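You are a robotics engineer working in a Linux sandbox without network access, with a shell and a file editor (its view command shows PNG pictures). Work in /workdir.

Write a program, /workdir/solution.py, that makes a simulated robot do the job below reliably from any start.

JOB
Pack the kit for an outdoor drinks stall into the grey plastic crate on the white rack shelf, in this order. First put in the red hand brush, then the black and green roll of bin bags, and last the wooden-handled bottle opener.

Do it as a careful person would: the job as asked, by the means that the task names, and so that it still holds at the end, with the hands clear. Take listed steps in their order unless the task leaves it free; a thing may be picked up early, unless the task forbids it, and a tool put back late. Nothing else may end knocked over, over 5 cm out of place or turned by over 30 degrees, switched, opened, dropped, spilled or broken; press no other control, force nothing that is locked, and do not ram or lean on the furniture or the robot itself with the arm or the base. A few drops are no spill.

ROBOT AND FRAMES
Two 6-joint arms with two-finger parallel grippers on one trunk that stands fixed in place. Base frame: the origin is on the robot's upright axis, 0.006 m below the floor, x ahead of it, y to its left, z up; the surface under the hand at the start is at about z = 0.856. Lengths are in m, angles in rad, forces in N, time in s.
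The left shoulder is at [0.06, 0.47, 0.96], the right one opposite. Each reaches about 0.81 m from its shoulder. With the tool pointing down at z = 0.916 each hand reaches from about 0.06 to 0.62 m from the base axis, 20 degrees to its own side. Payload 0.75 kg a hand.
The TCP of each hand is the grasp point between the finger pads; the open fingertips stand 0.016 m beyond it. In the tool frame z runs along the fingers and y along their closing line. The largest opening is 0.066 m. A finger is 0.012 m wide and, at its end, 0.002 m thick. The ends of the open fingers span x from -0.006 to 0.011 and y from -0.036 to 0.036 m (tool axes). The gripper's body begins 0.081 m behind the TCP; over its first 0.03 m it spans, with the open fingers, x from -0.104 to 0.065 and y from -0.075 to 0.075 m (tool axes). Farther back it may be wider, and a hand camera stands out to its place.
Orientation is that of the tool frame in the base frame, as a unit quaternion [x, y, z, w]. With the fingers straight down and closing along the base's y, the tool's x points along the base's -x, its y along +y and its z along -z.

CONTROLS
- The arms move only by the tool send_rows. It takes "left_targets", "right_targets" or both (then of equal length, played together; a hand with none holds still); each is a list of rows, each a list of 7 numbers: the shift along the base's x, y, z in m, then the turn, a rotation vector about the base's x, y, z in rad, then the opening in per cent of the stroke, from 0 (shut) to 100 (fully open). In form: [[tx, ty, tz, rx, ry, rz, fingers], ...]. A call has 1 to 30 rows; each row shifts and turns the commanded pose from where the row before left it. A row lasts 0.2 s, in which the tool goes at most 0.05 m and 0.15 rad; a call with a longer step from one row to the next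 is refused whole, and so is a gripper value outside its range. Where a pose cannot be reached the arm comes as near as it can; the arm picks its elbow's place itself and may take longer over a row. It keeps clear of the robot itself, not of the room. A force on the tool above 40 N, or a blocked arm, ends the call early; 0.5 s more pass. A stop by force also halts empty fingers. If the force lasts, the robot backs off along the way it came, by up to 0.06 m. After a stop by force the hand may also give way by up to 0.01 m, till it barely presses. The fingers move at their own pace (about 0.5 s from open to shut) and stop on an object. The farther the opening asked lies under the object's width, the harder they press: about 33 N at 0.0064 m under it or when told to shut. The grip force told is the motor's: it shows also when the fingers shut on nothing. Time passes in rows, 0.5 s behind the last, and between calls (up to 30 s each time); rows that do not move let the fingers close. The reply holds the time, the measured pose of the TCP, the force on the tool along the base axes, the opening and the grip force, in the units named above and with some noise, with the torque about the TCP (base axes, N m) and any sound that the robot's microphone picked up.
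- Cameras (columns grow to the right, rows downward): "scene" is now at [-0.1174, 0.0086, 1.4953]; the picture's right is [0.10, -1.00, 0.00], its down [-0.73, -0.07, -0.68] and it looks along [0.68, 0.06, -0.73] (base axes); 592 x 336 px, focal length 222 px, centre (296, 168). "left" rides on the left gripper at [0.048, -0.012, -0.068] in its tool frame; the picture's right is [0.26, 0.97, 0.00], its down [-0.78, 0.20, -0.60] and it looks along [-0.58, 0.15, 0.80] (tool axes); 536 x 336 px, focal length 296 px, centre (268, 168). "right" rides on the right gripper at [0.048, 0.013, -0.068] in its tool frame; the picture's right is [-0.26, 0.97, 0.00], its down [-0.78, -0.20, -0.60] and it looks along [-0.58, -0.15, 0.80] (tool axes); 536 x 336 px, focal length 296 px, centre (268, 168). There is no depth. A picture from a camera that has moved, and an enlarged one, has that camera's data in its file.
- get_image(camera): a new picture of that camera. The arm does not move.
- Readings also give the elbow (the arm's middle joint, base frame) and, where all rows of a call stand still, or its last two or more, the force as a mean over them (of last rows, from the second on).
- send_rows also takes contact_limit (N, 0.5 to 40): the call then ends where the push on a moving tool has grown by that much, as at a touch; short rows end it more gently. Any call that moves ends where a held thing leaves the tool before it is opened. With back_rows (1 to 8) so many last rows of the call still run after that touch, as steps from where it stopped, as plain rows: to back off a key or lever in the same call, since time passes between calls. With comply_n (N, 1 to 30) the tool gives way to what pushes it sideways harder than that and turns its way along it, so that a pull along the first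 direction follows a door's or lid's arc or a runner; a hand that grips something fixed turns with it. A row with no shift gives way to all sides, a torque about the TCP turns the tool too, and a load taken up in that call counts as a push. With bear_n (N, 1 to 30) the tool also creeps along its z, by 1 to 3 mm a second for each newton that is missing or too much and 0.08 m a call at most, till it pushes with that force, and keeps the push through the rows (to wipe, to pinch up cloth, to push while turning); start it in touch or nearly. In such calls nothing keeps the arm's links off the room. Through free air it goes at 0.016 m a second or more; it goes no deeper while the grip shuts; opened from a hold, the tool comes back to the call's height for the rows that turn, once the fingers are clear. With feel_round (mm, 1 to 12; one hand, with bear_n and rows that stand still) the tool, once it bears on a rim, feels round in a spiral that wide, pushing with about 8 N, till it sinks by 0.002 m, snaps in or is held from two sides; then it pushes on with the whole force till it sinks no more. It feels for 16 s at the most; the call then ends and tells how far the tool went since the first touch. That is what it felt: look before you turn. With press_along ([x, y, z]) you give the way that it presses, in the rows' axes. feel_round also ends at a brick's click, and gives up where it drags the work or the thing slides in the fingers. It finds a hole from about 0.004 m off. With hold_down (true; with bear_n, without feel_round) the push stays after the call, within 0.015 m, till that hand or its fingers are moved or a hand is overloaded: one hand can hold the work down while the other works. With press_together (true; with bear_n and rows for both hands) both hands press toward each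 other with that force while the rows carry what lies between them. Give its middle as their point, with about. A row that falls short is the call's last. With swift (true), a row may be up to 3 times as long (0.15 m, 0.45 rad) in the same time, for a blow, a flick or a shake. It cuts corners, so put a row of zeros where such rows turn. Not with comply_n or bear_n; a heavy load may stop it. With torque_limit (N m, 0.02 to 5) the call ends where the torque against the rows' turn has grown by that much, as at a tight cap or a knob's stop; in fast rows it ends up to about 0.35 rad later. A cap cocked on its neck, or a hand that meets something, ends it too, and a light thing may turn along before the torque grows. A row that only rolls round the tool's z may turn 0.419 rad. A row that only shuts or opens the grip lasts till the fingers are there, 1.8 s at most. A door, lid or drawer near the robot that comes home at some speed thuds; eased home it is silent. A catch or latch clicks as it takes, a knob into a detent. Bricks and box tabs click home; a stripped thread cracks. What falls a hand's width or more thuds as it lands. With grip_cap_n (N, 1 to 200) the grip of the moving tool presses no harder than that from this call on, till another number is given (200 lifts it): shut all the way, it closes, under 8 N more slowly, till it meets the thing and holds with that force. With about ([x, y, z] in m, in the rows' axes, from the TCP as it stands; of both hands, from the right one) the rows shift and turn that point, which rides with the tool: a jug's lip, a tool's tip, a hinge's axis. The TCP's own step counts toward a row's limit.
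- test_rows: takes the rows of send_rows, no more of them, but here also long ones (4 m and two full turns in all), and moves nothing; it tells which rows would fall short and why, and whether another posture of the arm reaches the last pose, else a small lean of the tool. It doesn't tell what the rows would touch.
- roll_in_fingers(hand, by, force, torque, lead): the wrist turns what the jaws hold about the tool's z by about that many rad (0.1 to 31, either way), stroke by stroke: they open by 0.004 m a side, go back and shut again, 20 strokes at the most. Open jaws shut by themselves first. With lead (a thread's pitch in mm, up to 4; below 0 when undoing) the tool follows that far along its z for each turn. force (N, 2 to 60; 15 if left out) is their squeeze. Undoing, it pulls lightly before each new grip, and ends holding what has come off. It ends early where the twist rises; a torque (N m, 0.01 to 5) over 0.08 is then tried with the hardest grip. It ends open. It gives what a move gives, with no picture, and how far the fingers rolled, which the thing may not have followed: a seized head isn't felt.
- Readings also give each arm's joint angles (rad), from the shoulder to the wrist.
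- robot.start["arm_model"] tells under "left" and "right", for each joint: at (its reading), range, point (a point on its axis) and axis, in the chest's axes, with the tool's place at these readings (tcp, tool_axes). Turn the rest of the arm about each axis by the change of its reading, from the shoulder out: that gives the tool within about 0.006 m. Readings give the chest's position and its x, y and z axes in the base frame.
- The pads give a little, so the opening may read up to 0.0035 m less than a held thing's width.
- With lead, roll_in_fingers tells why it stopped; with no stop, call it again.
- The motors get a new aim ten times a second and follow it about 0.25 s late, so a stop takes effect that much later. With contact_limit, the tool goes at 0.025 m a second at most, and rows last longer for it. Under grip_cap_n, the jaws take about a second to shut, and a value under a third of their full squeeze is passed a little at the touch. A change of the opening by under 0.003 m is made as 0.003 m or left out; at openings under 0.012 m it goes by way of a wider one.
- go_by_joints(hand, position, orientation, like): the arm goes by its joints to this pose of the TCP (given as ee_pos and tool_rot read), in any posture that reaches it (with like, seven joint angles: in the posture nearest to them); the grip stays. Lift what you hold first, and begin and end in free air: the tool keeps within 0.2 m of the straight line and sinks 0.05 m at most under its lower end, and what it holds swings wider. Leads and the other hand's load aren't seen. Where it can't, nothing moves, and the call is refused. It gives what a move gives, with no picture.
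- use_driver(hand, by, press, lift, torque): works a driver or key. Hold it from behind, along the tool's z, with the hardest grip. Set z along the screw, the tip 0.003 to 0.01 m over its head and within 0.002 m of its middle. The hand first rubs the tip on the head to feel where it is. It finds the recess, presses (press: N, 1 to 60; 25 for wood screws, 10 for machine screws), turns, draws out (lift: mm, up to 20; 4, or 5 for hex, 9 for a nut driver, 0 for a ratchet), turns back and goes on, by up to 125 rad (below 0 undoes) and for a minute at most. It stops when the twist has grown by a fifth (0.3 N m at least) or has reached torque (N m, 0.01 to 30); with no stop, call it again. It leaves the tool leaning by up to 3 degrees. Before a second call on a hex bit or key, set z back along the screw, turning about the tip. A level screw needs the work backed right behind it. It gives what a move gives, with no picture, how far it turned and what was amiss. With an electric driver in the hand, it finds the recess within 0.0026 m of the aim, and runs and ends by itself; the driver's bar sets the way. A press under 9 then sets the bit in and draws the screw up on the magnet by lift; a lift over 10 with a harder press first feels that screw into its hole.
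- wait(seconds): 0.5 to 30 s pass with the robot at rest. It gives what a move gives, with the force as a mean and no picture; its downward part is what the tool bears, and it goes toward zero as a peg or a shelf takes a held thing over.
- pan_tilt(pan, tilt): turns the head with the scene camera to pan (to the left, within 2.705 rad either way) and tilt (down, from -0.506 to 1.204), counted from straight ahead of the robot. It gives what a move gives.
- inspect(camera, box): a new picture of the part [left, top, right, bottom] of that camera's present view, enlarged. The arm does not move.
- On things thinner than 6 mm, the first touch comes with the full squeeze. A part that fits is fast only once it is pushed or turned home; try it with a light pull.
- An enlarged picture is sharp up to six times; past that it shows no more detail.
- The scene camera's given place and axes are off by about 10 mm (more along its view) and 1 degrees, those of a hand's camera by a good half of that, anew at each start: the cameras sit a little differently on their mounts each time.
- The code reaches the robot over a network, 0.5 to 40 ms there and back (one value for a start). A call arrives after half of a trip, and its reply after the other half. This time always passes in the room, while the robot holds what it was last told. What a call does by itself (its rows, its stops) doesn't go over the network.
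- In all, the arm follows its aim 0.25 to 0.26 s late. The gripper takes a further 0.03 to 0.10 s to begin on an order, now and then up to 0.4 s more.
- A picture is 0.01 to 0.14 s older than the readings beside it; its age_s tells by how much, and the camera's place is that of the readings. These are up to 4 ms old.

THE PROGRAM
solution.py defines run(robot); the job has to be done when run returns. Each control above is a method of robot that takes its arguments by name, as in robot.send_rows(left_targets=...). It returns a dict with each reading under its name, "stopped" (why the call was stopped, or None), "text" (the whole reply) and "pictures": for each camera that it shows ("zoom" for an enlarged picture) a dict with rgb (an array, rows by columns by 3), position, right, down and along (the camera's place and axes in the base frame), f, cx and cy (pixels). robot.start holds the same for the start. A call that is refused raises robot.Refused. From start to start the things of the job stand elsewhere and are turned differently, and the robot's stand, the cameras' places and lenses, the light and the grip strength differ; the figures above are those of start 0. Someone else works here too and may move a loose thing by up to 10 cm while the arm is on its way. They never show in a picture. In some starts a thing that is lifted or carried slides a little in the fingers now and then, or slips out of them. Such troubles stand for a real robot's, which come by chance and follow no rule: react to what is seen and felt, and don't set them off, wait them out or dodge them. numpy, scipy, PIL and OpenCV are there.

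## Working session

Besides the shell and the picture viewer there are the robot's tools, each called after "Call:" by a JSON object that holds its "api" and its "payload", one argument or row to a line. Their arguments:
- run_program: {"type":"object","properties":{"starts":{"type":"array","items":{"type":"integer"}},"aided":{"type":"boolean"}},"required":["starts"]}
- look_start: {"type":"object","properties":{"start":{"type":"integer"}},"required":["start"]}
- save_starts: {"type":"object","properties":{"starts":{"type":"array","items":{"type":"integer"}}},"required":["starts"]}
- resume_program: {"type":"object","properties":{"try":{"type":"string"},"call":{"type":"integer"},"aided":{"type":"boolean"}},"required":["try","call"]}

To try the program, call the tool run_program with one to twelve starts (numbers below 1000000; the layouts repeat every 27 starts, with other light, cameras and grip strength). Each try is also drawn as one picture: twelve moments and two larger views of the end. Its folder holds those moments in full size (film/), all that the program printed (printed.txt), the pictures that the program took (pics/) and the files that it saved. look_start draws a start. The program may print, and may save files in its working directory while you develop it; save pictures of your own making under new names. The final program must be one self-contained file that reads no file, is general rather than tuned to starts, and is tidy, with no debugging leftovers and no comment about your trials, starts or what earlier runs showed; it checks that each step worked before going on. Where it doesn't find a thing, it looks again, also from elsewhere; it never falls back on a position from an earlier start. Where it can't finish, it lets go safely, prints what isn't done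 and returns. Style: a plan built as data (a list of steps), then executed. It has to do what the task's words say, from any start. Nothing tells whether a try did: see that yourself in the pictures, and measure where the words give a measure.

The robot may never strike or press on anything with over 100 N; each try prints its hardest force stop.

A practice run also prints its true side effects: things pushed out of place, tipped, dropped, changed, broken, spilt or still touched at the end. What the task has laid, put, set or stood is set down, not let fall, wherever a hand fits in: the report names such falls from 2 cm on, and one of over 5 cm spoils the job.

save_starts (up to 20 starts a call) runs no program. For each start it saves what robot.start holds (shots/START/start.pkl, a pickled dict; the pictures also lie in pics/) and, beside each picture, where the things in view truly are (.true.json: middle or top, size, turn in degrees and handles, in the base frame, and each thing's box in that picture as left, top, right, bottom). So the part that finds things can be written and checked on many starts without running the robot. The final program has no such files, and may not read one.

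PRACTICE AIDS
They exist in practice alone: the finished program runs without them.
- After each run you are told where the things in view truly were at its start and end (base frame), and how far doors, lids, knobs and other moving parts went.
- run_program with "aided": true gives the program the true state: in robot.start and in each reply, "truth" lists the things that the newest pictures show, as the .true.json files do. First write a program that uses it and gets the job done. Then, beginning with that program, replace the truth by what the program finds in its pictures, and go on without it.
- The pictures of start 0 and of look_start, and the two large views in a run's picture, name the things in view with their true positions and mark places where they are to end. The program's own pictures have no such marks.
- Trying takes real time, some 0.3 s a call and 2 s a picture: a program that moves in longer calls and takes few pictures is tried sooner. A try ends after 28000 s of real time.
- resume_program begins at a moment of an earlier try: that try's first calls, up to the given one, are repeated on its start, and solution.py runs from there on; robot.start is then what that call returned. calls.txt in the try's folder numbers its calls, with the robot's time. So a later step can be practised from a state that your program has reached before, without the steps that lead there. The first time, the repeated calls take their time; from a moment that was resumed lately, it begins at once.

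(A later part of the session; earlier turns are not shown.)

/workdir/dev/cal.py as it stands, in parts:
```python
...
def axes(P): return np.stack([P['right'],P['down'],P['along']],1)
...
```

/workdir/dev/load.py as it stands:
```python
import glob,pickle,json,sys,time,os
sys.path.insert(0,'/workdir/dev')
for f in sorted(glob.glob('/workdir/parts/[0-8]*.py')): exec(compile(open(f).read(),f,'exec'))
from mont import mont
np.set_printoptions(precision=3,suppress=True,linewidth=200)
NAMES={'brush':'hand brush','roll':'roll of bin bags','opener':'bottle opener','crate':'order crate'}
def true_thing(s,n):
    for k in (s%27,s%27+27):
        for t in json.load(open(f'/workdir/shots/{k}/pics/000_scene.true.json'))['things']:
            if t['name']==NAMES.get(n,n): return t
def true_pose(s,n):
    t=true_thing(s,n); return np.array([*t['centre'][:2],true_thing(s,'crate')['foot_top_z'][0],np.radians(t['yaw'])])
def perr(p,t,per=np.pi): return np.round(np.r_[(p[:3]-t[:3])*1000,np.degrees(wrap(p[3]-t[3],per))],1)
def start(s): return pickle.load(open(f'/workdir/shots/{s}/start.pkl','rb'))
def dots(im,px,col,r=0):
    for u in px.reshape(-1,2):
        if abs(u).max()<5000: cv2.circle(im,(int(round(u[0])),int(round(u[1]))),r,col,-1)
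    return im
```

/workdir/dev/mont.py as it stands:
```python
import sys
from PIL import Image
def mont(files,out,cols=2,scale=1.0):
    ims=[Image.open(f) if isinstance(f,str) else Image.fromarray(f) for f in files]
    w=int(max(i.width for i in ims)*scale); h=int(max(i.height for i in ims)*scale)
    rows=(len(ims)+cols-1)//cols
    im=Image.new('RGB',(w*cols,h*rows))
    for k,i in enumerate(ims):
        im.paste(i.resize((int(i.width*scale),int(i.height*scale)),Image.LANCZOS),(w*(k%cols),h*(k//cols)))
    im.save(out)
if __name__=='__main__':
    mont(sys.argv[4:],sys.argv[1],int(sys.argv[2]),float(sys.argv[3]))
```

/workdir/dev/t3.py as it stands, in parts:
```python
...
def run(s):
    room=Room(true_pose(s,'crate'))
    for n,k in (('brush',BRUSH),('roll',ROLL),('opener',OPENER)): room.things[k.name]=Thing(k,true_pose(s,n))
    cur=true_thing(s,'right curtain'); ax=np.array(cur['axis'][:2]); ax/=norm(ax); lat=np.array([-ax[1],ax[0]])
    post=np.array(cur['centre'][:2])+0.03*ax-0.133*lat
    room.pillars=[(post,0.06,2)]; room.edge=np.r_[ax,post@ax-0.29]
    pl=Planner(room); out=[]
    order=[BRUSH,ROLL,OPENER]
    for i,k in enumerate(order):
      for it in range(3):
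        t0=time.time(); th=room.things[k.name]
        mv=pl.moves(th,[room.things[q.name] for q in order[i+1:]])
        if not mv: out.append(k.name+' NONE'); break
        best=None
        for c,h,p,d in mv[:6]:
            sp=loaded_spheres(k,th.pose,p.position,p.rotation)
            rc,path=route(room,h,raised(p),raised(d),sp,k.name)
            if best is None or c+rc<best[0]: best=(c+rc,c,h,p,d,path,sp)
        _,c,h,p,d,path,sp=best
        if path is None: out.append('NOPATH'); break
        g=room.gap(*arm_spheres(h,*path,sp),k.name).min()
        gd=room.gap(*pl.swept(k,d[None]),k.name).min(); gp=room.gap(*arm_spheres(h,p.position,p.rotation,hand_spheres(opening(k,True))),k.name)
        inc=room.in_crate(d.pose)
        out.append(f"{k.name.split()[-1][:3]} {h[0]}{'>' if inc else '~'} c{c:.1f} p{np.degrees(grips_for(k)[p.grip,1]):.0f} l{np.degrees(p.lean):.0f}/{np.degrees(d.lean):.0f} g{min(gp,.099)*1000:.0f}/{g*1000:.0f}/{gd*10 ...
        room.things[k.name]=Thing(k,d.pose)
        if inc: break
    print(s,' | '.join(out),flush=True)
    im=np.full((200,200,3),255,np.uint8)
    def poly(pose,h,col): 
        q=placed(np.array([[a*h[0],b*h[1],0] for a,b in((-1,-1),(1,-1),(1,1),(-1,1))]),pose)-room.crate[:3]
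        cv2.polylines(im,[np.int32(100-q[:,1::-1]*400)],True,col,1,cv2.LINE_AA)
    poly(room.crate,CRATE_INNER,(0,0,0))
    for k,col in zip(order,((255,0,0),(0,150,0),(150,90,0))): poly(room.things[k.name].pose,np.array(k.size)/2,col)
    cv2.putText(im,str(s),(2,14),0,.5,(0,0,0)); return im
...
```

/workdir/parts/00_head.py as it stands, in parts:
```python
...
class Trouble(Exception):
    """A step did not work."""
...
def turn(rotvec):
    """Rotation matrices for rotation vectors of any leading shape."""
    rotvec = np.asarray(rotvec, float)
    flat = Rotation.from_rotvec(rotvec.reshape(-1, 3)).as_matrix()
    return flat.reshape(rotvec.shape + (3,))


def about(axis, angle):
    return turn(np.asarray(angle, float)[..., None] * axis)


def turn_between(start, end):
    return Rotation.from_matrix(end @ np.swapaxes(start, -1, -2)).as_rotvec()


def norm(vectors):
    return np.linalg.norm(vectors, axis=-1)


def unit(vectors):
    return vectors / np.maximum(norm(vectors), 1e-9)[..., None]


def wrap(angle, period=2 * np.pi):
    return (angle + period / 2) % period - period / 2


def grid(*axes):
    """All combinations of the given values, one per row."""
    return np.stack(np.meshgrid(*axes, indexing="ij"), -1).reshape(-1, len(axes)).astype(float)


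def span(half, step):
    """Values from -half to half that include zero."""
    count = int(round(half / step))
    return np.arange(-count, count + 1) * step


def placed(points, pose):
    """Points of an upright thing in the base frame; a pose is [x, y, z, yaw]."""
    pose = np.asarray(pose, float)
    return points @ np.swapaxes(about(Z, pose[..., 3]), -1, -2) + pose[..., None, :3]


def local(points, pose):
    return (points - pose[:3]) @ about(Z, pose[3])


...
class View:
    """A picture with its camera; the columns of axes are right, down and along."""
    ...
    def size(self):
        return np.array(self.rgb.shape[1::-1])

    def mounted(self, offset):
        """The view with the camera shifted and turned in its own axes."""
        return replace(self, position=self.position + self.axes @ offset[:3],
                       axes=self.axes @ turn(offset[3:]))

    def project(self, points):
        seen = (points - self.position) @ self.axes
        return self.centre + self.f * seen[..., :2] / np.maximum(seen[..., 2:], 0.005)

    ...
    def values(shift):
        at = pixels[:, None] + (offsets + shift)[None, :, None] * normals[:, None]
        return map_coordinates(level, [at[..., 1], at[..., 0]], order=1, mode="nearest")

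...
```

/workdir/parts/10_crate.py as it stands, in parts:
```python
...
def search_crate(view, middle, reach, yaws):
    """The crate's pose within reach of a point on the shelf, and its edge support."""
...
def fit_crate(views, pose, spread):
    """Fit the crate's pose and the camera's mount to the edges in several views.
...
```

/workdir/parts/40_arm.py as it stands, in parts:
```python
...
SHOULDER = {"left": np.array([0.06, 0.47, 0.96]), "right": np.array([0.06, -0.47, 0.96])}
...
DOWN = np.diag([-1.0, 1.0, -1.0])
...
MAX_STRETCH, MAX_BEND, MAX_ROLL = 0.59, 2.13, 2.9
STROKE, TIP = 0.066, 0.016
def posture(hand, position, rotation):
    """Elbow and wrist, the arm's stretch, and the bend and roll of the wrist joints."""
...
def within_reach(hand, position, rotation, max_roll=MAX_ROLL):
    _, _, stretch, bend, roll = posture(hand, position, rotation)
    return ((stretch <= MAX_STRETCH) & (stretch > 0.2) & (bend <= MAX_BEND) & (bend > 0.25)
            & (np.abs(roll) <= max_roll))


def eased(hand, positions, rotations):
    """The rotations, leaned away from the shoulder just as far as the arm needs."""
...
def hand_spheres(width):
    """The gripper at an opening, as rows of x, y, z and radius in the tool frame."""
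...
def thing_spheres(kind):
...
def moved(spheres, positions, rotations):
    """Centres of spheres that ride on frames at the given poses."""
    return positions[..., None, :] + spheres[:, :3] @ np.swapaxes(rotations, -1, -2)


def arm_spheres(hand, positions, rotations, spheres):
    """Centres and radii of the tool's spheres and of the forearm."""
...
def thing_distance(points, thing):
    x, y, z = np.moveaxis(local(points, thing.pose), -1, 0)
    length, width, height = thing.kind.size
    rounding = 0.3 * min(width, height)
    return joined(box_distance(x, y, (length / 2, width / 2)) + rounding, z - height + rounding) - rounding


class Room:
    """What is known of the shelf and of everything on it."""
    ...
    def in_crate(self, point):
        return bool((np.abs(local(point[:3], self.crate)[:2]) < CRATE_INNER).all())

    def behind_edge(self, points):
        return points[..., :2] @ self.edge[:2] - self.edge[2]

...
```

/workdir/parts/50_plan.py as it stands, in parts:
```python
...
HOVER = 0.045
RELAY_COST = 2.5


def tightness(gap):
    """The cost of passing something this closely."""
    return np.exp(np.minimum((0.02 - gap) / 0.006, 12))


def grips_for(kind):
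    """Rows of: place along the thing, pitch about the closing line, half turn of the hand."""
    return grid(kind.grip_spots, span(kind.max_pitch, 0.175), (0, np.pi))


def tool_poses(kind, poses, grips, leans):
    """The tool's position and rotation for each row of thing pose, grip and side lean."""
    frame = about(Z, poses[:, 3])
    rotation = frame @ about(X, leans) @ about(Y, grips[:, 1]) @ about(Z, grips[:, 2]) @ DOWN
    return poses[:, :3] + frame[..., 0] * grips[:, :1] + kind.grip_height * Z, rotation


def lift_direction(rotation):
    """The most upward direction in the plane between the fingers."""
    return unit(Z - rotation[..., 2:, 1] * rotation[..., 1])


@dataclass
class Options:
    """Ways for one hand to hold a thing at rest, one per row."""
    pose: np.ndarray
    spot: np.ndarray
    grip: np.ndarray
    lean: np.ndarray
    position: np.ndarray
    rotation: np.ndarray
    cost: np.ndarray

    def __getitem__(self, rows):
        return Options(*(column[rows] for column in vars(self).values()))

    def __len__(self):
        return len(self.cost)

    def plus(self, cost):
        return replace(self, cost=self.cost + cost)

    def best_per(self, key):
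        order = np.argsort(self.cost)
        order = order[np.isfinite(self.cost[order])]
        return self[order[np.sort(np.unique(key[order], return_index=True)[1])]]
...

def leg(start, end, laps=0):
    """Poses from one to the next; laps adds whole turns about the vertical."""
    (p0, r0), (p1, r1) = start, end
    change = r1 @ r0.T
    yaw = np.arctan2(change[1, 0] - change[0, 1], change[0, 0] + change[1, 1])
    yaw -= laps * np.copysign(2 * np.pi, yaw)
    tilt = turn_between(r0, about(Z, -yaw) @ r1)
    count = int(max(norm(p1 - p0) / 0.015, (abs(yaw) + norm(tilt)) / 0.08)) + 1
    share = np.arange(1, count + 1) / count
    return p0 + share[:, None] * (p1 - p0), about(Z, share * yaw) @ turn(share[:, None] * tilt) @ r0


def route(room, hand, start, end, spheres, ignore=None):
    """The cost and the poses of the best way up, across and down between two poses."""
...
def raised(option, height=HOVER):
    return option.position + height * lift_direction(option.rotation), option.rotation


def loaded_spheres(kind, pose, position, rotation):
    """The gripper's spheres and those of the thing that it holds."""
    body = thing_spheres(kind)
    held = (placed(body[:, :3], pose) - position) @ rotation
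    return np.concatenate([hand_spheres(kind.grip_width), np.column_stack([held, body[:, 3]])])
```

```bash
cd /workdir; cat > parts/20_things.py <<'E'


# ---------------------------------------------------------------- the things

@dataclass(frozen=True, eq=False)
class Kind:
    """A thing in one way of lying; x runs along it and z up from what it rests on."""
    name: str
    size: tuple
    grip_points: tuple
    grip_width: float
    max_pitch: float
    pick_lean: float
    drop_lean: float
    laid: tuple = ()


def brush_on_side(side):
    return Kind("hand brush", (0.284, 0.078, 0.036), ((-0.04, -0.025 * side, 0.02),), 0.022, 0.53, 0.0, 0.6)


BRUSH = Kind("hand brush", (0.284, 0.036, 0.078), tuple((x, 0, 0.055) for x in (0.03, 0.05)), 0.034, 0.7, 0.45, 0.0,
             (brush_on_side(1), brush_on_side(-1)))
ROLL = Kind("roll of bin bags", (0.19, 0.05, 0.053), tuple((x, 0, 0.029) for x in (0.0, -0.03, 0.03)), 0.05, 0.7, 0.45, 0.75)
OPENER = Kind("bottle opener", (0.14, 0.044, 0.014), tuple((x, 0, 0.017) for x in (-0.015, -0.04)), 0.021, 0.53, 0.15, 0.6)


@dataclass
class Thing:
    kind: Kind
    pose: np.ndarray
    scale: float = 1.0
E
python3 - <<'E'
s=open('/workdir/parts/50_plan.py').read()
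a=s.index("def grips_for"); b=s.index("def leg(")
new='''def grips_for(kind):
    """Each grip as the tool's position and rotation in the thing's frame, and its cost."""
    index, pitch, flip = grid(range(len(kind.grip_points)), span(kind.max_pitch, 0.175), (0, np.pi)).T
    points = np.array(kind.grip_points)[index.astype(int)]
    cost = 0.7 * (pitch / kind.max_pitch) ** 2 + 15 * norm(points - points[0])
    return points, about(Y, pitch) @ about(Z, flip) @ DOWN, cost


def lift_direction(rotation):
    """The most upward direction in the plane between the fingers."""
    return unit(Z - rotation[..., 2:, 1] * rotation[..., 1])


def opening(kind, picking):
    return min(STROKE, kind.grip_width + (0.03 if picking or kind.laid else 0.014))


def held_spheres(kind, grip):
    """A held thing's spheres in the tool frame."""
    points, rotations, _ = grips_for(kind)
    body = thing_spheres(kind)
    centres = (body[:, :3] - points[:, None]) @ rotations
    return np.dstack([centres, np.broadcast_to(body[:, 3], centres.shape[:2])])[grip]


@dataclass
class Options:
    """Ways for one hand to take or leave a thing that rests at pose, one per row."""
    pose: np.ndarray
    spot: np.ndarray
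    grip: np.ndarray
    lean: np.ndarray
    position: np.ndarray
    rotation: np.ndarray
    cost: np.ndarray

    def __getitem__(self, rows):
        return Options(*(column[rows] for column in vars(self).values()))

    def __len__(self):
        return len(self.cost)

    def plus(self, cost):
        return replace(self, cost=self.cost + cost)

    def best_per(self, key):
        order = np.argsort(self.cost)
        order = order[np.isfinite(self.cost[order])]
        return self[order[np.sort(np.unique(key[order], return_index=True)[1])]]

    def least(self, key, count):
        table = np.full(count, np.inf)
        np.minimum.at(table, key, self.cost)
        return table


def options_at(room, hand, kind, poses, picking, laying=False):
    """All reachable ways to pick a thing up from, or set it down at, the given poses.

    A thing is laid on its side by leaning it over on its foot's edge, past its balance.
    """
    points, rotations, grip_cost = grips_for(kind)
    leans = span(kind.pick_lean if picking else kind.drop_lean, 0.15)
    spot, grip, lean = grid(range(len(poses)), range(len(points)), LAYING_LEANS if laying else leans).T
    spot, grip = spot.astype(int), grip.astype(int)
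    frame = about(Z, poses[spot, 3])
    leaned = frame @ about(X, lean)
    _, width, height = kind.size
    if laying:
        pivot, rest = (np.sign(lean)[:, None] * Y * size / 2 for size in (width, height))
        cost = 5 * (LAYING_LEANS[-1] - np.abs(lean))
    else:
        pivot = rest = np.broadcast_to(Z * height / 2, (len(lean), 3))
        cost = (lean / (0.3 if picking else 0.5)) ** 2
    position = poses[spot, :3] + (frame @ rest[..., None] + leaned @ (points[grip] - pivot)[..., None])[..., 0]
    found = Options(poses[spot], spot, grip, lean, position, leaned @ rotations[grip], cost + grip_cost[grip])
    found = found[within_reach(hand, found.position, found.rotation, MAX_ROLL - 0.2)]
    centres, radii = arm_spheres(hand, found.position, found.rotation, hand_spheres(opening(kind, picking)))
    above = centres[..., 2] - radii - found.pose[:, 2:3]
    lift = np.maximum(0, -above.min(-1))[:, None]
    found.position += lift * Z
    found = found.plus(tightness(room.gap(centres + lift[:, None] * Z, radii, kind.name))
                       + tightness((above + lift)[:, radii > 0.015].min(-1) + 0.005) + 60 * lift[:, 0])
    return found[found.cost < 60]


def with_way_in(room, hand, kind, found):
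    """The options with the cost of lowering the thing past the crate's rim added."""
    spheres, held = hand_spheres(opening(kind, False)), held_spheres(kind, found.grip)
    gap = room.gap(moved(held, found.position, found.rotation), held[..., 3], kind.name)
    for rise in (0.0, 0.05, 0.1, 0.15):
        position = found.position + HOVER * lift_direction(found.rotation) + rise * Z
        rotation = eased(hand, position, found.rotation)
        gap = np.minimum(gap, room.gap(*arm_spheres(hand, position, rotation, spheres), kind.name))
        gap = np.minimum(gap, room.gap(moved(held, position, rotation), held[..., 3], kind.name))
    tilt = np.arccos(np.clip((rotation[..., 2] * found.rotation[..., 2]).sum(-1), -1, 1))
    return found.plus(tightness(gap) + (tilt / 0.7) ** 2)


def crate_spots(room, kind):
    """Poses on the crate's floor at which the thing fits between the walls."""
    spots = grid(span(0.16, 0.01), span(0.11, 0.01), [CRATE_FLOOR], np.radians(np.arange(0, 360, 15)))
    cosine, sine = np.abs(np.cos(spots[:, 3])), np.abs(np.sin(spots[:, 3]))
    length, width, _ = kind.size
    extent = np.column_stack([length * cosine + width * sine, length * sine + width * cosine]) / 2
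    spots = spots[(np.abs(spots[:, :2]) + extent < CRATE_INNER - 0.014).all(1)]
    return np.column_stack([placed(spots[:, :3], room.crate), spots[:, 3] + room.crate[3]])


def relay_spots(room, kind):
    """Free poses on the shelf between the two arms, and the cost of each."""
    spots = grid(np.arange(0.2, 0.52, 0.02), span(0.12, 0.03), [room.shelf], np.radians(np.arange(0, 360, 22.5)))
    body = thing_spheres(kind)
    centres = placed(body[:, :3], spots)
    gap = np.minimum(room.gap(centres, body[:, 3], kind.name) - 0.005, room.behind_edge(spots) / 2.5)
    gap = np.minimum(gap, room.behind_edge(centres).min(1))
    free = (np.abs(local(spots[:, :3], room.crate)[:, :2]) > CRATE_OUTER).any(1) & (gap > 0.008)
    return spots[free], tightness(gap[free])


def packed_kind(kind, lean=1.0):
    return kind.laid[int(lean < 0)] if kind.laid else kind


class Planner:
    """Chooses where each thing goes and which hand takes it there."""

    def __init__(self, room):
        self.room = room
        self.cache = {}

    def drops(self, hand, kind):
        """Ways to set a thing down in the crate, beside what lies there already."""
        room = self.room
        key = (hand, kind, tuple(room.crate))
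        if key not in self.cache:
            empty = Room(room.crate)
            empty.pillars = room.pillars
            spots = crate_spots(empty, packed_kind(kind))
            spots = spots[norm(spots[:, :2] - SHOULDER[hand][:2]) < (0.85 if kind.laid else 0.75)]
            spots = np.random.default_rng(0).permutation(spots)[:SPOTS]
            found = options_at(empty, hand, kind, spots, False, bool(kind.laid))
            found = found[found.cost < found.least(found.spot, len(spots))[found.spot] + 3]
            self.cache[key] = with_way_in(empty, hand, kind, found)
        found = self.cache[key]
        packed = [t for name, t in room.things.items() if name != kind.name and room.in_crate(t.pose)]
        return found.plus(self.crowding(self.swept(kind, found), packed)) if packed else found

    @staticmethod
    def swept(kind, found):
        """Spheres of the opened hand and of the thing set down; things may lie close."""
        spheres, body = hand_spheres(opening(kind, False)), thing_spheres(packed_kind(kind))
        centres = [moved(spheres, found.position, found.rotation), placed(body[:, :3], found.pose)]
        return np.concatenate(centres, 1), np.concatenate([spheres[:, 3] - 0.006, body[:, 3] - 0.008])

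    @staticmethod
    def crowding(swept, things):
        centres, radii = swept
        return sum(tightness((thing_distance(centres, thing) - radii).min(-1)) for thing in things)

    def picks(self, hand, thing):
        return options_at(self.room, hand, thing.kind, thing.pose[None], True)

    def pick_costs(self, hand, thing):
        """The cost of each grip for a hand; a relay makes any grip possible."""
        found = self.picks(hand, thing)
        return np.minimum(found.least(found.grip, len(grips_for(thing.kind)[0])), RELAY_COST + 1)

    def outlook(self, thing):
        """The best way to each spot in the crate, by either hand."""
        parts = []
        for hand in SHOULDER:
            found = self.drops(hand, thing.kind)
            found = found.plus(self.pick_costs(hand, thing)[found.grip]).best_per(found.spot)
            parts.append(found[found.cost < 25])
        found = Options(*(np.concatenate(pair) for pair in zip(*(vars(part).values() for part in parts))))
        return packed_kind(thing.kind), found, self.swept(thing.kind, found)

    def cost_of_rest(self, outlooks, newest):
        """The least cost of packing the remaining things once one more lies in the crate."""
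        narrowed = []
        for kind, found, (centres, radii) in outlooks:
            found = found.plus(self.crowding((centres, radii), [newest]))
            narrowed.append((kind, found[found.cost < 50], (centres[found.cost < 50], radii)))
        if not narrowed:
            return 0.0
        kind, found, _ = narrowed[0]
        least = 50.0 * len(narrowed)
        for row in np.argsort(found.cost)[:40]:
            if found.cost[row] < least:
                least = min(least, found.cost[row] + self.cost_of_rest(narrowed[1:], Thing(kind, found.pose[row])))
        return least

    def drops_with_rest(self, hand, thing, outlooks):
        found = self.drops(hand, thing.kind)
        rest = np.full(SPOTS, np.inf)
        likely = found.plus(self.pick_costs(hand, thing)[found.grip]).best_per(found.spot)
        for option in likely[:120 if outlooks[1:] else 400]:
            rest[option.spot] = self.cost_of_rest(outlooks, Thing(packed_kind(thing.kind), option.pose))
        return found.plus(rest[found.spot])

    def moves(self, thing, later, relay_cost):
        """The best moves (cost, hand, pick, drop) into the crate, or else to a relay spot."""
        kind, outlooks = thing.kind, [self.outlook(other) for other in later]
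        drops = {hand: self.drops_with_rest(hand, thing, outlooks) for hand in SHOULDER}
        spots, spot_cost = relay_spots(self.room, kind)
        choices = []
        for hand, other in itertools.permutations(SHOULDER):
            picks = self.picks(hand, thing)
            if not len(picks):
                continue
            onward = options_at(self.room, other, kind, spots, True)
            onward = onward.plus(drops[other].least(drops[other].grip, len(grips_for(kind)[0]))[onward.grip])
            relays = options_at(self.room, hand, kind, spots, False)
            relays = relays.plus((onward.least(onward.spot, len(spots)) + spot_cost)[relays.spot]
                                 + relay_cost + (relays.lean / 0.3) ** 2)
            for goal in (drops[hand], relays):
                pair = np.where(goal.grip[:, None] == picks.grip, goal.cost[:, None] + picks.cost, np.inf)
                choices.append([(pair[row].min(), hand, picks[pair[row].argmin()], goal[row])
                                for row in np.argsort(pair.min(1))[:6] if np.isfinite(pair[row].min())])
        return sorted(filter(None, choices), key=lambda moves: moves[0][0])


'''
s=s[:a]+new+s[b:]
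s=s[:s.index("\n\ndef loaded_spheres")]
s=s.replace("RELAY_COST = 2.5","RELAY_COST = 2.5\nSPOTS = 900\nLAYING_LEANS = (-0.85, -0.75, -0.65, -0.55, 0.55, 0.65, 0.75, 0.85)")
open('/workdir/parts/50_plan.py','w').write(s)
s=open('/workdir/parts/40_arm.py').read()
s=s.replace("positions[..., None, :] + spheres[:, :3] @","positions[..., None, :] + spheres[..., :3] @")
open('/workdir/parts/40_arm.py','w').write(s)
s=open('/workdir/dev/t3.py').read()
s=s.replace("cur=true_thing(s,'right curtain');","cur=true_thing(s,'right curtain') or dict(axis=[1,0],centre=[.57,.58]);")
s=s.replace("order[i+1:]])","order[i+1:]],RELAY_COST+30*it)").replace("in mv[:6]:","in mv[0]:").replace("loaded_spheres(k,th.pose,p.position,p.rotation)","np.concatenate([hand_spheres(k.grip_width),held_spheres(k,p.grip)])")
s=s.replace("np.degrees(grips_for(k)[p.grip,1])","np.degrees(np.arcsin(grips_for(k)[1][p.grip][0,2]))").replace("Thing(k,d.pose)","Thing(packed_kind(k,d.lean) if inc else k,d.pose)").replace("np.array(k.size)/2","np.array(room.things[k.name].kind.size)/2")
s=s.replace("out.append(f\"{k.name","out.append(h[0]+'~' if not inc else f\"{k.name").replace(" {time.time()-t0:.0f}s\")","\"+(f' {time.time()-t0:.0f}s' if i==0 else ''))").replace("c{c:.1f}","c{c:.0f}")
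open('/workdir/dev/t3.py','w').write(s)
E
export OMP_NUM_THREADS=1 OPENBLAS_NUM_THREADS=1; timeout 570 python3 dev/t3.py 0 1 4 9 12 15 17 19 20 21 22 24 10 3
```

```text
0 bru l> c32 p0 l0/-32 g52/27/27 6s | r~ | bag l> c23 p-10 l0/-26 g65/13/11 | ope l> c12 p20 l9/9 g24/15/12
1 bru l> c30 p-10 l-26/32 g59/29/35 6s | r~ | bag l> c20 p-10 l0/-26 g46/32/17 | r~ | ope l> c14 p10 l0/0 g40/10/7
4 bru l> c33 p0 l26/32 g14/29/27 7s | r~ | bag l> c24 p-10 l-26/26 g24/12/11 | r~ | ope l> c7 p10 l9/-9 g24/19/17
12 bru l> c56 p-20 l-9/-32 g33/27/27 3s | r~ | bag l> c24 p-10 l0/26 g56/25/33 | r~ | ope l> c11 p10 l0/-17 g72/14/11
9 bru l> c62 p-20 l0/32 g46/32/27 4s | r~ | bag l> c29 p20 l0/17 g53/24/20 | r~ | ope l> c18 p10 l-9/-17 g44/20/7
15 bru l> c14 p-10 l26/-32 g34/23/27 10s | bag r> c8 p-20 l0/0 g39/28/33 | r~ | ope l> c8 p-20 l-9/-9 g17/19/18
17 bru l> c13 p-10 l-17/37 g24/37/27 10s | r~ | bag l> c8 p-10 l-17/-17 g22/32/32 | r~ | ope l> c2 p-20 l0/0 g29/23/21
19 bru l> c52 p0 l0/-32 g34/27/27 3s | r~ | bag l> c35 p10 l0/26 g43/11/11 | r~ | ope l> c15 p0 l-9/9 g66/5/8
21 bru l> c21 p-10 l17/-32 g25/31/39 7s | r~ | bag l> c11 p20 l9/-17 g23/20/16 | ope l> c5 p-10 l-9/0 g32/15/21
20 bru l> c56 p-10 l0/32 g35/29/35 5s | r~ | bag l> c45 p20 l0/17 g51/12/10 | r~ | ope l> c23 p-10 l0/9 g55/4/4
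10 bru r> c20 p-10 l9/32 g25/41/37 6s | bag r> c14 p20 l0/17 g99/25/24 | ope r> c11 p10 l-9/0 g16/10/11
24 bru l> c13 p0 l9/-37 g27/31/27 10s | bag r> c61 p30 l0/0 g77/7/15 | bottle opener NONE
3 bru l> c45 p0 l0/-32 g82/27/27 4s | r~ | bag l> c35 p10 l0/26 g64/13/11 | ope l> c14 p10 l0/9 g99/9/13multiprocessing.pool.RemoteTraceback: 
"""
Traceback (most recent call last):
  File "/workdir/dev/t3.py", line 5, in run
    cur=true_thing(s,'right curtain') or dict(axis=[1,0],centre=[.57,.58]); ax=np.array(cur['axis'][:2]); ax/=norm(ax); lat=np.array([-ax[1],ax[0]])
        ~~~~~~~~~~^^^^^^^^^^^^^^^^^^^
  File "/workdir/dev/load.py", line 9, in true_thing
    for t in json.load(open(f'/workdir/shots/{k}/pics/000_scene.true.json'))['things']:
                       ~~~~^^^^^^^^^^^^^^^^^^^^^^^^^^^^^^^^^^^^^^^^^^^^^^^^
FileNotFoundError: [Errno 2] No such file or directory: '/workdir/shots/49/pics/000_scene.true.json'
"""

The above exception was the direct cause of the following exception:

Traceback (most recent call last):
  File "/workdir/dev/t3.py", line 38, in <module>
    with Pool(2) as P: ims=P.map(run,[int(a) for a in sys.argv[1:]] or range(27),1)
                           ~~~~~^^^^^^^^^^^^^^^^^^^^^^^^^^^^^^^^^^^^^^^^^^^^^^^^^^^
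FileNotFoundError: [Errno 2] No such file or directory: '/workdir/shots/49/pics/000_scene.true.json'
```

View /workdir/pics/a.png

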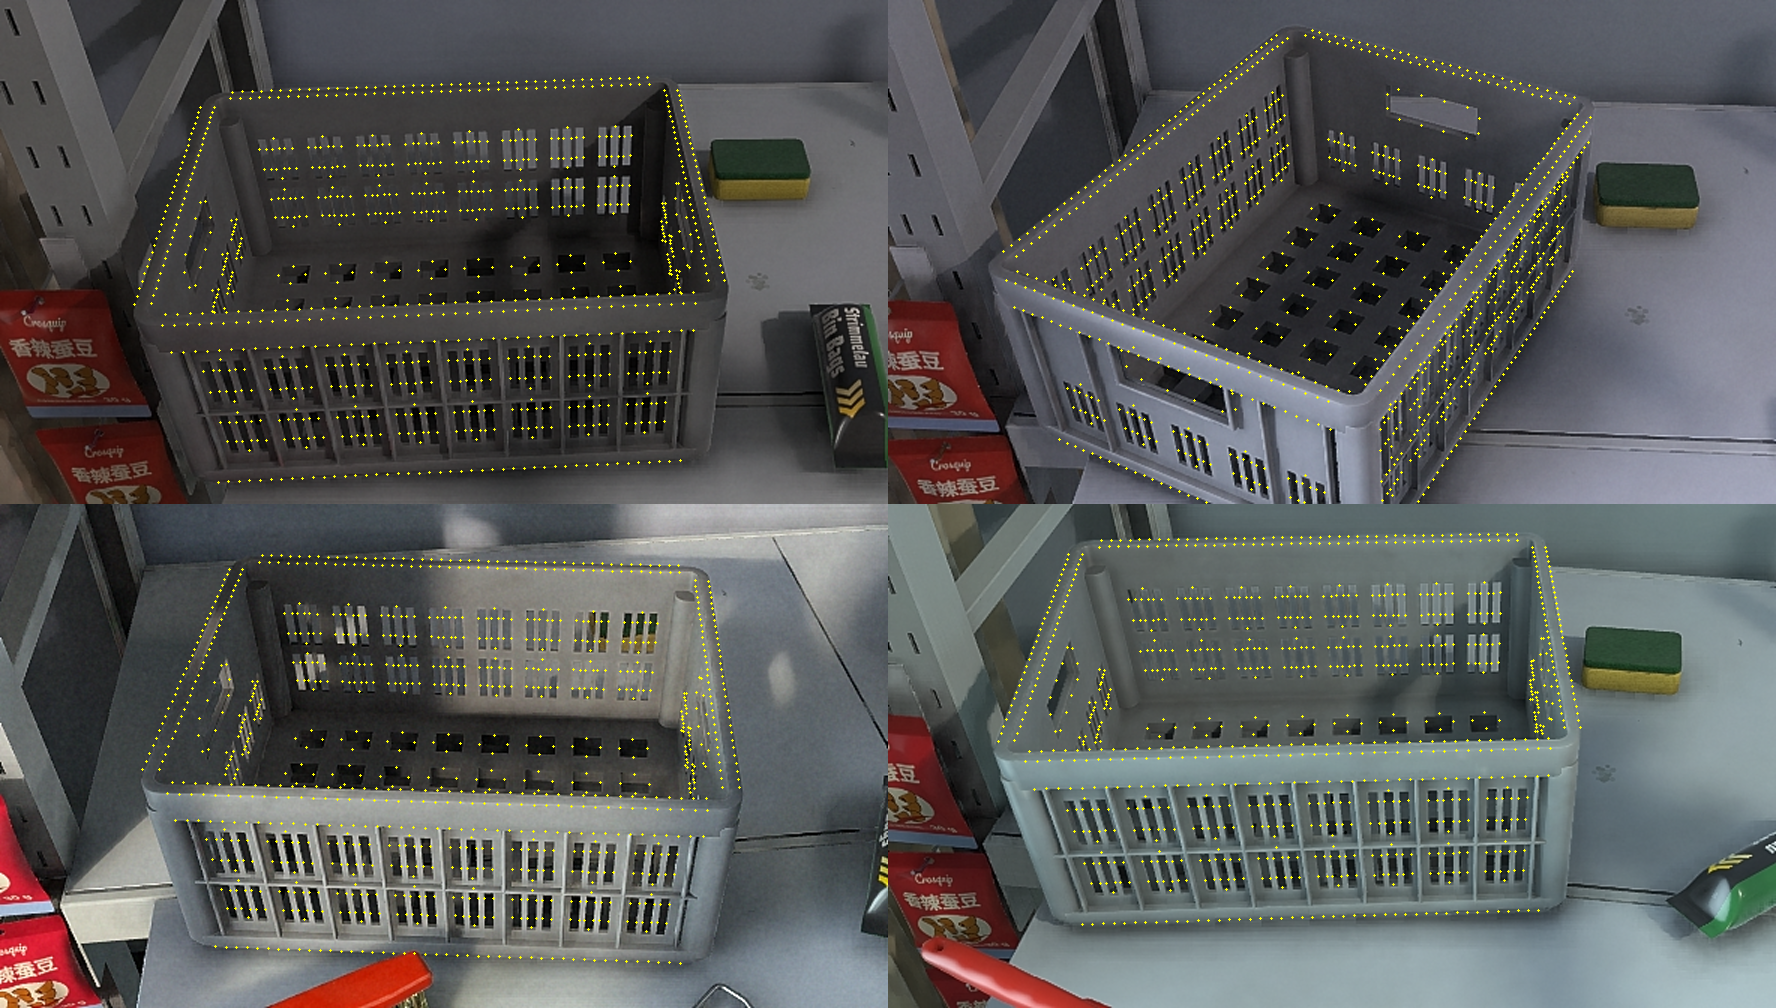

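```bash
cd /workdir; sed -i 's/for k in (s%27,s%27+27):/for k in range(s%27,40,27):/' dev/load.py
cat > parts/60_body.py <<'E'


# ---------------------------------------------------------------- the robot

class Slipped(Trouble):
    """The held thing left the fingers."""


class Body:
    """The robot's controls in terms of poses, openings and calibrated views."""

    def __init__(self, robot):
        self.robot = robot
        self.now = dict(robot.start)
        self.opening = {hand: STROKE for hand in SHOULDER}
        self.mount = {camera: np.zeros(6) for camera in ("scene", "left", "right")}
        self.first_view = View.of(robot.start["pictures"]["scene"])
        self.first_head = robot.start["head pan, tilt"]

    def call(self, control, **arguments):
        try:
            reply = getattr(self.robot, control)(**arguments)
        except self.robot.Refused as refusal:
            raise Trouble(f"{control} was refused: {refusal}") from None
        self.now.update(reply)
        return reply

    def pose(self, hand):
        return np.array(self.now[hand + "_ee_pos"]), Rotation.from_quat(self.now[hand + "_tool_rot"]).as_matrix()

    def width(self, hand):
        return self.now[hand + "_width"]

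    def force(self, hand):
        return np.array(self.now[hand + "_force"])

    def send(self, hand, steps):
        fingers = float(np.clip(100 * self.opening[hand] / STROKE, 0, 100))
        rows = [[*map(float, step), fingers] for step in steps]
        for first in range(0, len(rows), 30):
            reply = self.call("send_rows", **{hand + "_targets": rows[first:first + 30]})
            self.now[hand + "_force"] = reply.get(hand + "_mean force", reply[hand + "_force"])
            if reply["stopped"]:
                raise (Slipped if "left the tool" in reply["stopped"] else Trouble)(reply["stopped"])

    def follow(self, hand, positions, rotations, pace=1.0):
        """Move from the measured pose through the given ones, starting and ending gently."""
        position, rotation = self.pose(hand)
        positions, rotations = np.concatenate([[position], positions]), np.concatenate([[rotation], rotations])
        shifts, turns = np.diff(positions, axis=0), turn_between(rotations[:-1], rotations[1:])
        lengths = np.maximum(norm(shifts) / 0.03, norm(turns) / 0.135) + 1e-6
        marks = np.concatenate([[0], np.cumsum(lengths)])
        count = int(marks[-1] / pace) + (3 if marks[-1] > pace else 1)
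        speeds = np.minimum(np.minimum(np.arange(1, count + 1), np.arange(count, 0, -1)), 3)
        stops = np.concatenate([[0], np.cumsum(speeds)]) / speeds.sum() * marks[-1]
        index = np.clip(np.searchsorted(marks, stops) - 1, 0, len(lengths) - 1)
        share = ((stops - marks[index]) / lengths[index])[:, None]
        points, frames = positions[index] + share * shifts[index], turn(share * turns[index]) @ rotations[index]
        steps = np.column_stack([np.diff(points, axis=0), turn_between(frames[:-1], frames[1:])])
        self.send(hand, np.concatenate([steps, np.zeros((2, 6))]))

    def go(self, hand, position, rotation, pace=1.0):
        positions, rotations = leg(self.pose(hand), (position, rotation))
        self.follow(hand, positions, eased(hand, positions, rotations), pace)

    def set_fingers(self, hand, width, stages=1):
        start = self.width(hand)
        for share in np.arange(1, stages + 1) / stages:
            self.opening[hand] = start + share * (width - start)
            self.send(hand, np.zeros((2, 6)))

    def touch(self, hand, position, rotation, above, below):
        """Come down on a pose in small steps till the hand stalls; how high it then is."""
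        up = lift_direction(rotation)

        def height():
            return (self.pose(hand)[0] - position) @ up

        self.go(hand, position + above * up, rotation, 0.4)
        free = self.force(hand) @ up
        while height() > -below:
            before = height()
            self.go(hand, position + (before - 0.005) * up, rotation)
            push = self.force(hand) @ up - free
            if before - height() < 0.002 or push > 12:
                break
        return height()

    def turn_head(self, pan, tilt):
        self.call("pan_tilt", pan=float(pan), tilt=float(np.clip(tilt, -0.5, 1.2)))

    def look_at(self, points):
        """An enlarged view of the head camera that takes in the given points."""
        (pan, tilt), (first_pan, first_tilt) = self.now["head pan, tilt"], self.first_head
        turned = about(Z, pan) @ about(Y, tilt - first_tilt) @ about(Z, -first_pan)
        whole = self.first_view
        lever = 0.1 * whole.axes[:, 2]
        whole = replace(whole, axes=turned @ whole.axes, position=whole.position + turned @ lever - lever)
        pixels = whole.mounted(self.mount["scene"]).project(np.asarray(points))
        low = np.clip(pixels.min(0), 0, whole.size - 40)
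        high = np.clip(pixels.max(0), low + 40, whole.size)
        reply = self.call("inspect", camera="scene", box=[int(value) for value in (*low, *high)])
        return View.of(reply["pictures"]["zoom"]).mounted(self.mount["scene"])

    def hand_view(self, hand):
        return View.of(self.call("get_image", camera=hand)["pictures"][hand]).mounted(self.mount[hand])
E
cat > dev/aided.py <<'E'

import pickle
np.set_printoptions(precision=3,suppress=True,linewidth=200)
def around(p,half,top): return p[:3]+grid((-half,half),(-half,half),(0,top))
def run(robot):
    B=Body(robot); LOG=[]; out=open('out.txt','w'); TR={}
    def say(*a): print(*a,file=out,flush=True)
    oc=B.call
    def call(c,**k):
        r=oc(c,**k)
        for t in r.get('truth',[]): TR[t['name']]=t
        if r['pictures']: LOG.append(dict(tag=B.tag,pics=r['pictures'],truth=dict(TR),now={k:v for k,v in B.now.items() if k not in('pictures','truth','arm_model')},mount=dict(B.mount)))
        if 'short' in r['text'] or 'sound' in r['text']: say('TEXT',[l for l in r['text'].split('\n') if 'short' in l or 'sound' in l])
        return r
    B.call=call; B.tag='cal'
    def tp(n):
        t=TR[n]; return np.array([*t['centre'][:2],TR['order crate']['foot_top_z'][0],np.radians(t['yaw'])])
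    try:
        for h in SHOULDER: B.go(h,PARK[h],DOWN)
        B.turn_head(0,0.8)
        v=B.look_at([[0.17,0.42,0.9],[0.2,-0.58,0.85],[0.9,0.4,1.05]])
        sc,cr=search_crate(v,np.array([0.6,0.08,0.85]),0.24,np.arange(0,np.pi,0.06))
        corners=placed(grid((-.22,.22),(-.17,.17),(0,.18)),cr); d=cr[:3]+.09*Z-v.position
        pan,tilt=np.arctan2(d[1],d[0]),np.arctan2(-d[2],norm(d[:2])); vs=[]
        for a in ((pan+.55,tilt),(pan,tilt-.28),(pan-.55,tilt),(0,tilt+.28),(0,.8)):
            B.turn_head(*a); vs.append(B.look_at(corners))
        cr,m,sup=fit_crate(vs,cr,np.array([.05,.05,.03,.1,.01,.01,.02,.02,.02,.02])); B.mount['scene']=m
        say('crate err',(cr-tp('order crate'))[:3]*1000,np.degrees(wrap(cr[3]-tp('order crate')[3],np.pi)),sup)
        room=Room(tp('order crate')); order=[BRUSH,ROLL,OPENER]
        cur=TR.get('right curtain') or dict(axis=[1,0],centre=[.57,.58]); ax=unit(np.array(cur['axis'][:2])); post=np.array(cur['centre'][:2])+0.03*ax-0.133*np.array([-ax[1],ax[0]])
        room.pillars=[(post,0.06,2)]; room.edge=np.r_[ax,post@ax-0.29]; pl=Planner(room)
        for k in order: room.things[k.name]=Thing(k,tp(k.name))
        def travel(h,end,sp,ign=None,pace=1):
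            c,path=route(room,h,B.pose(h),end,sp,ign); B.follow(h,*path,pace); say('  route %.1f'%c,'err',(B.pose(h)[0]-path[0][-1])*1000,np.degrees(turn_between(path[1][-1],B.pose(h)[1])),'F',B.force(h))
        og=B.go
        def touch(h,o,a,b):
            tr=[]
            def go(*x): og(*x); up=lift_direction(o.rotation); tr.append('%.1f/%.0f'%((B.pose(h)[0]-o.position)@up*1000,B.force(h)@up))
            B.go=go
            try: B.touch(h,o.position,o.rotation,a,b)
            finally: B.go=og; say('  touch',' '.join(tr),'F',B.force(h),'str %.3f'%posture(h,*B.pose(h))[2])
        def rel(h,k,tag):
            B.tag=tag+' '+k.name; p,R=B.pose(h); B.look_at(around(p-.05*Z,.15,.2)); t=TR[k.name]
            say('  ',tag,'rel',np.round((np.array(t['centre'])-p)@R*1000),'dyaw %.0f'%np.degrees(wrap(np.radians(t['yaw'])-np.arctan2(R[0,1],-R[1,1]),np.pi)),'tilt',t['tilt'],np.array(t['foot_top_z'])-room.shelf,'w',B.width(h),B.now[h+'_grasp_force'])
        for i,k in enumerate(order):
          relay=0
          for it in range(4):
            B.tag='shelf '+k.name; B.look_at(around(tp(k.name),.15,.08)); th=room.things[k.name]=Thing(k,tp(k.name)); room.crate=tp('order crate')
            c,h,p,d=pl.moves(th,[room.things[q.name] for q in order[i+1:]],RELAY_COST+30*relay)[0][0]; inc=room.in_crate(d.pose)
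            say(k.name,h,'crate' if inc else 'relay','cost %.1f'%c,'pitch %.0f'%np.degrees(np.arcsin(grips_for(k)[1][p.grip][0,2])),'lean',p.lean,d.lean,'expect rel',np.round((Z*k.size[2]/2-grips_for(k)[0][p.grip])@grips_for(k)[1][p.grip]*1000))
            B.opening[h]=STROKE; travel(h,raised(p,.09),hand_spheres(STROKE)); B.go(h,*raised(p,.055),.5)
            B.tag='hover '+k.name; B.hand_view(h)
            if norm(tp(k.name)[:2]-th.pose[:2])>.004: say('  MOVED',tp(k.name)-th.pose); travel(h,(PARK[h],DOWN),hand_spheres(STROKE)); continue
            B.opening[h]=opening(k,True)
            if k is OPENER: touch(h,p,.015,.012)
            else: B.go(h,*raised(p,.03),.4); B.go(h,*raised(p,0),.4)
            rel(h,k,'open'); B.set_fingers(h,0); rel(h,k,'shut')
            try:
                B.go(h,*raised(p),.3); rel(h,k,'lifted')
                travel(h,raised(d),np.concatenate([hand_spheres(k.grip_width),held_spheres(k,p.grip)]),k.name,.7); rel(h,k,'over')
                touch(h,d,.025,.012); rel(h,k,'down')
            except Slipped as e:
                say('  SLIP',e); B.opening[h]=STROKE; travel(h,(PARK[h],DOWN),hand_spheres(STROKE)); continue
            B.set_fingers(h,opening(k,False),3 if k.laid else 1); B.go(h,*raised(d,.06),.3)
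            B.tag='left '+k.name; B.hand_view(h); t=TR[k.name]
            say('  rest',local(np.array(t['centre']),d.pose)*1000,np.degrees(wrap(np.radians(t['yaw'])-d.pose[3])),t['tilt'],'crate',(tp('order crate')-room.crate)*1000)
            room.things[k.name]=Thing(packed_kind(k,d.lean) if inc else k,np.r_[tp(k.name)[:2],d.pose[2],tp(k.name)[3]])
            travel(h,(PARK[h],DOWN),hand_spheres(opening(k,False))); relay+=1
            if inc: break
        B.tag='end'; B.look_at(corners)
    except Exception as e:
        import traceback; say(traceback.format_exc()[-600:])
    pickle.dump(LOG,open('log.pkl','wb'))
E
cat parts/[0-8]*.py dev/aided.py > solution.py
```

```text
(no output)
```

Call:
{"api": "run_program", "payload": {
  "starts": [0,12],
  "aided": true
}}

```text
start 0: the program ran to its end; ended at 126 s after 77 calls; force stops 1, the hardest at 40 N; side effects: none; picture: runs/007_start0/film.png
truly, at the start (base frame, m): hand brush middle [0.264, 0.177, 0.895], turned -43.0 degrees; order crate middle [0.596, 0.104, 0.941], turned 94.0 degrees; roll of bin bags middle [0.533, -0.225, 0.883], turned 177.0 degrees; bottle opener middle [0.318, -0.023, 0.863], turned 176.0 degrees; right curtain middle [0.516, 0.534, 1.215], slid to 0.6446 (shut 0.0, open 0.806); bean packet middle [0.522, 0.401, 0.916], turned -89.0 degrees; ring pull middle [0.634, -0.59, 1.02], turned to -0.0 degrees (shut 0.0, open 85.0); ring pull middle [0.612, -0.688, 1.02], turned to -0.0 degrees (shut 0.0, open 85.0); wheat beer can middle [0.635, -0.591, 0.94], turned -101.0 degrees; wheat beer can middle [0.613, -0.688, 0.94], turned -109.0 degrees
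truly, at the end (base frame, m): hand brush middle [0.588, 0.065, 0.886], turned 51.0 degrees; order crate middle [0.596, 0.104, 0.941], turned 94.0 degrees; roll of bin bags middle [0.319, 0.122, 0.881], turned -117.0 degrees; bottle opener middle [0.318, -0.023, 0.863], turned 176.0 degrees; right curtain middle [0.516, 0.534, 1.215], slid to 0.6446 (shut 0.0, open 0.806); bean packet middle [0.522, 0.401, 0.916], turned -89.0 degrees; bean packet middle [0.522, 0.401, 0.771], turned -83.0 degrees
truly, parts that move: right curtain slides from 0 (shut) to 806 (open) mm: 644.6 at the start, 644.6 to 644.6 on the way, 644.6 at the end; ring pull turns from 0 (shut) to 85 (open) degrees: -0 at the start, -0 to -0 on the way, -0 at the end; ring pull turns from 0 (shut) to 85 (open) degrees: -0 at the start, -0 to -0 on the way, -0 at the end; ring pull turns from 0 (shut) to 85 (open) degrees: -0 at the start, -0 to -0 on the way, -0 at the end

start 12: the program ran to its end; ended at 93 s after 54 calls; force stops 1, the hardest at 40 N; side effects: bin bags is still touched; picture: runs/007_start12/film.png
truly, at the start (base frame, m): hand brush middle [0.425, 0.229, 0.884], turned 87.0 degrees; order crate middle [0.699, 0.171, 0.93], turned -18.0 degrees; roll of bin bags middle [0.444, -0.305, 0.872], turned -118.0 degrees; bottle opener middle [0.394, -0.124, 0.852], turned 179.0 degrees; right curtain middle [0.611, 0.589, 1.204], slid to 0.6446 (shut 0.0, open 0.806); ring pull middle [0.638, -0.542, 1.009], turned to -0.0 degrees (shut 0.0, open 85.0); ring pull middle [0.609, -0.637, 1.009], turned to -0.0 degrees (shut 0.0, open 85.0); bean packet middle [0.606, 0.455, 0.905], turned -94.0 degrees; wheat beer can middle [0.639, -0.542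, 0.929], turned -106.0 degrees; wheat beer can middle [0.61, -0.637, 0.929], turned -114.0 degrees
truly, at the end (base frame, m): hand brush middle [0.715, 0.248, 0.875], turned 159.0 degrees; order crate middle [0.699, 0.171, 0.93], turned -18.0 degrees; roll of bin bags middle [0.422, 0.004, 0.903], turned -179.0 degrees; bottle opener middle [0.394, -0.124, 0.852], turned 179.0 degrees; right curtain middle [0.611, 0.589, 1.204], slid to 0.6446 (shut 0.0, open 0.806)
truly, parts that move: right curtain slides from 0 (shut) to 806 (open) mm: 644.6 at the start, 644.6 to 644.6 on the way, 644.6 at the end; ring pull turns from 0 (shut) to 85 (open) degrees: -0 at the start, -0 to -0 on the way, -0 at the end; ring pull turns from 0 (shut) to 85 (open) degrees: -0 at the start, -0 to -0 on the way, -0 at the end; ring pull turns from 0 (shut) to 85 (open) degrees: -0 at the start, -0 to -0 on the way, -0 at the end; ring pull turns from 0 (shut) to 85 (open) degrees: -0 at the start, -0 to -0 on the way, -0 at the end; ring pull turns from 0 (shut) to 85 (open) degrees: -0 at the start, -0 to -0 on the way, -0 at the end
```

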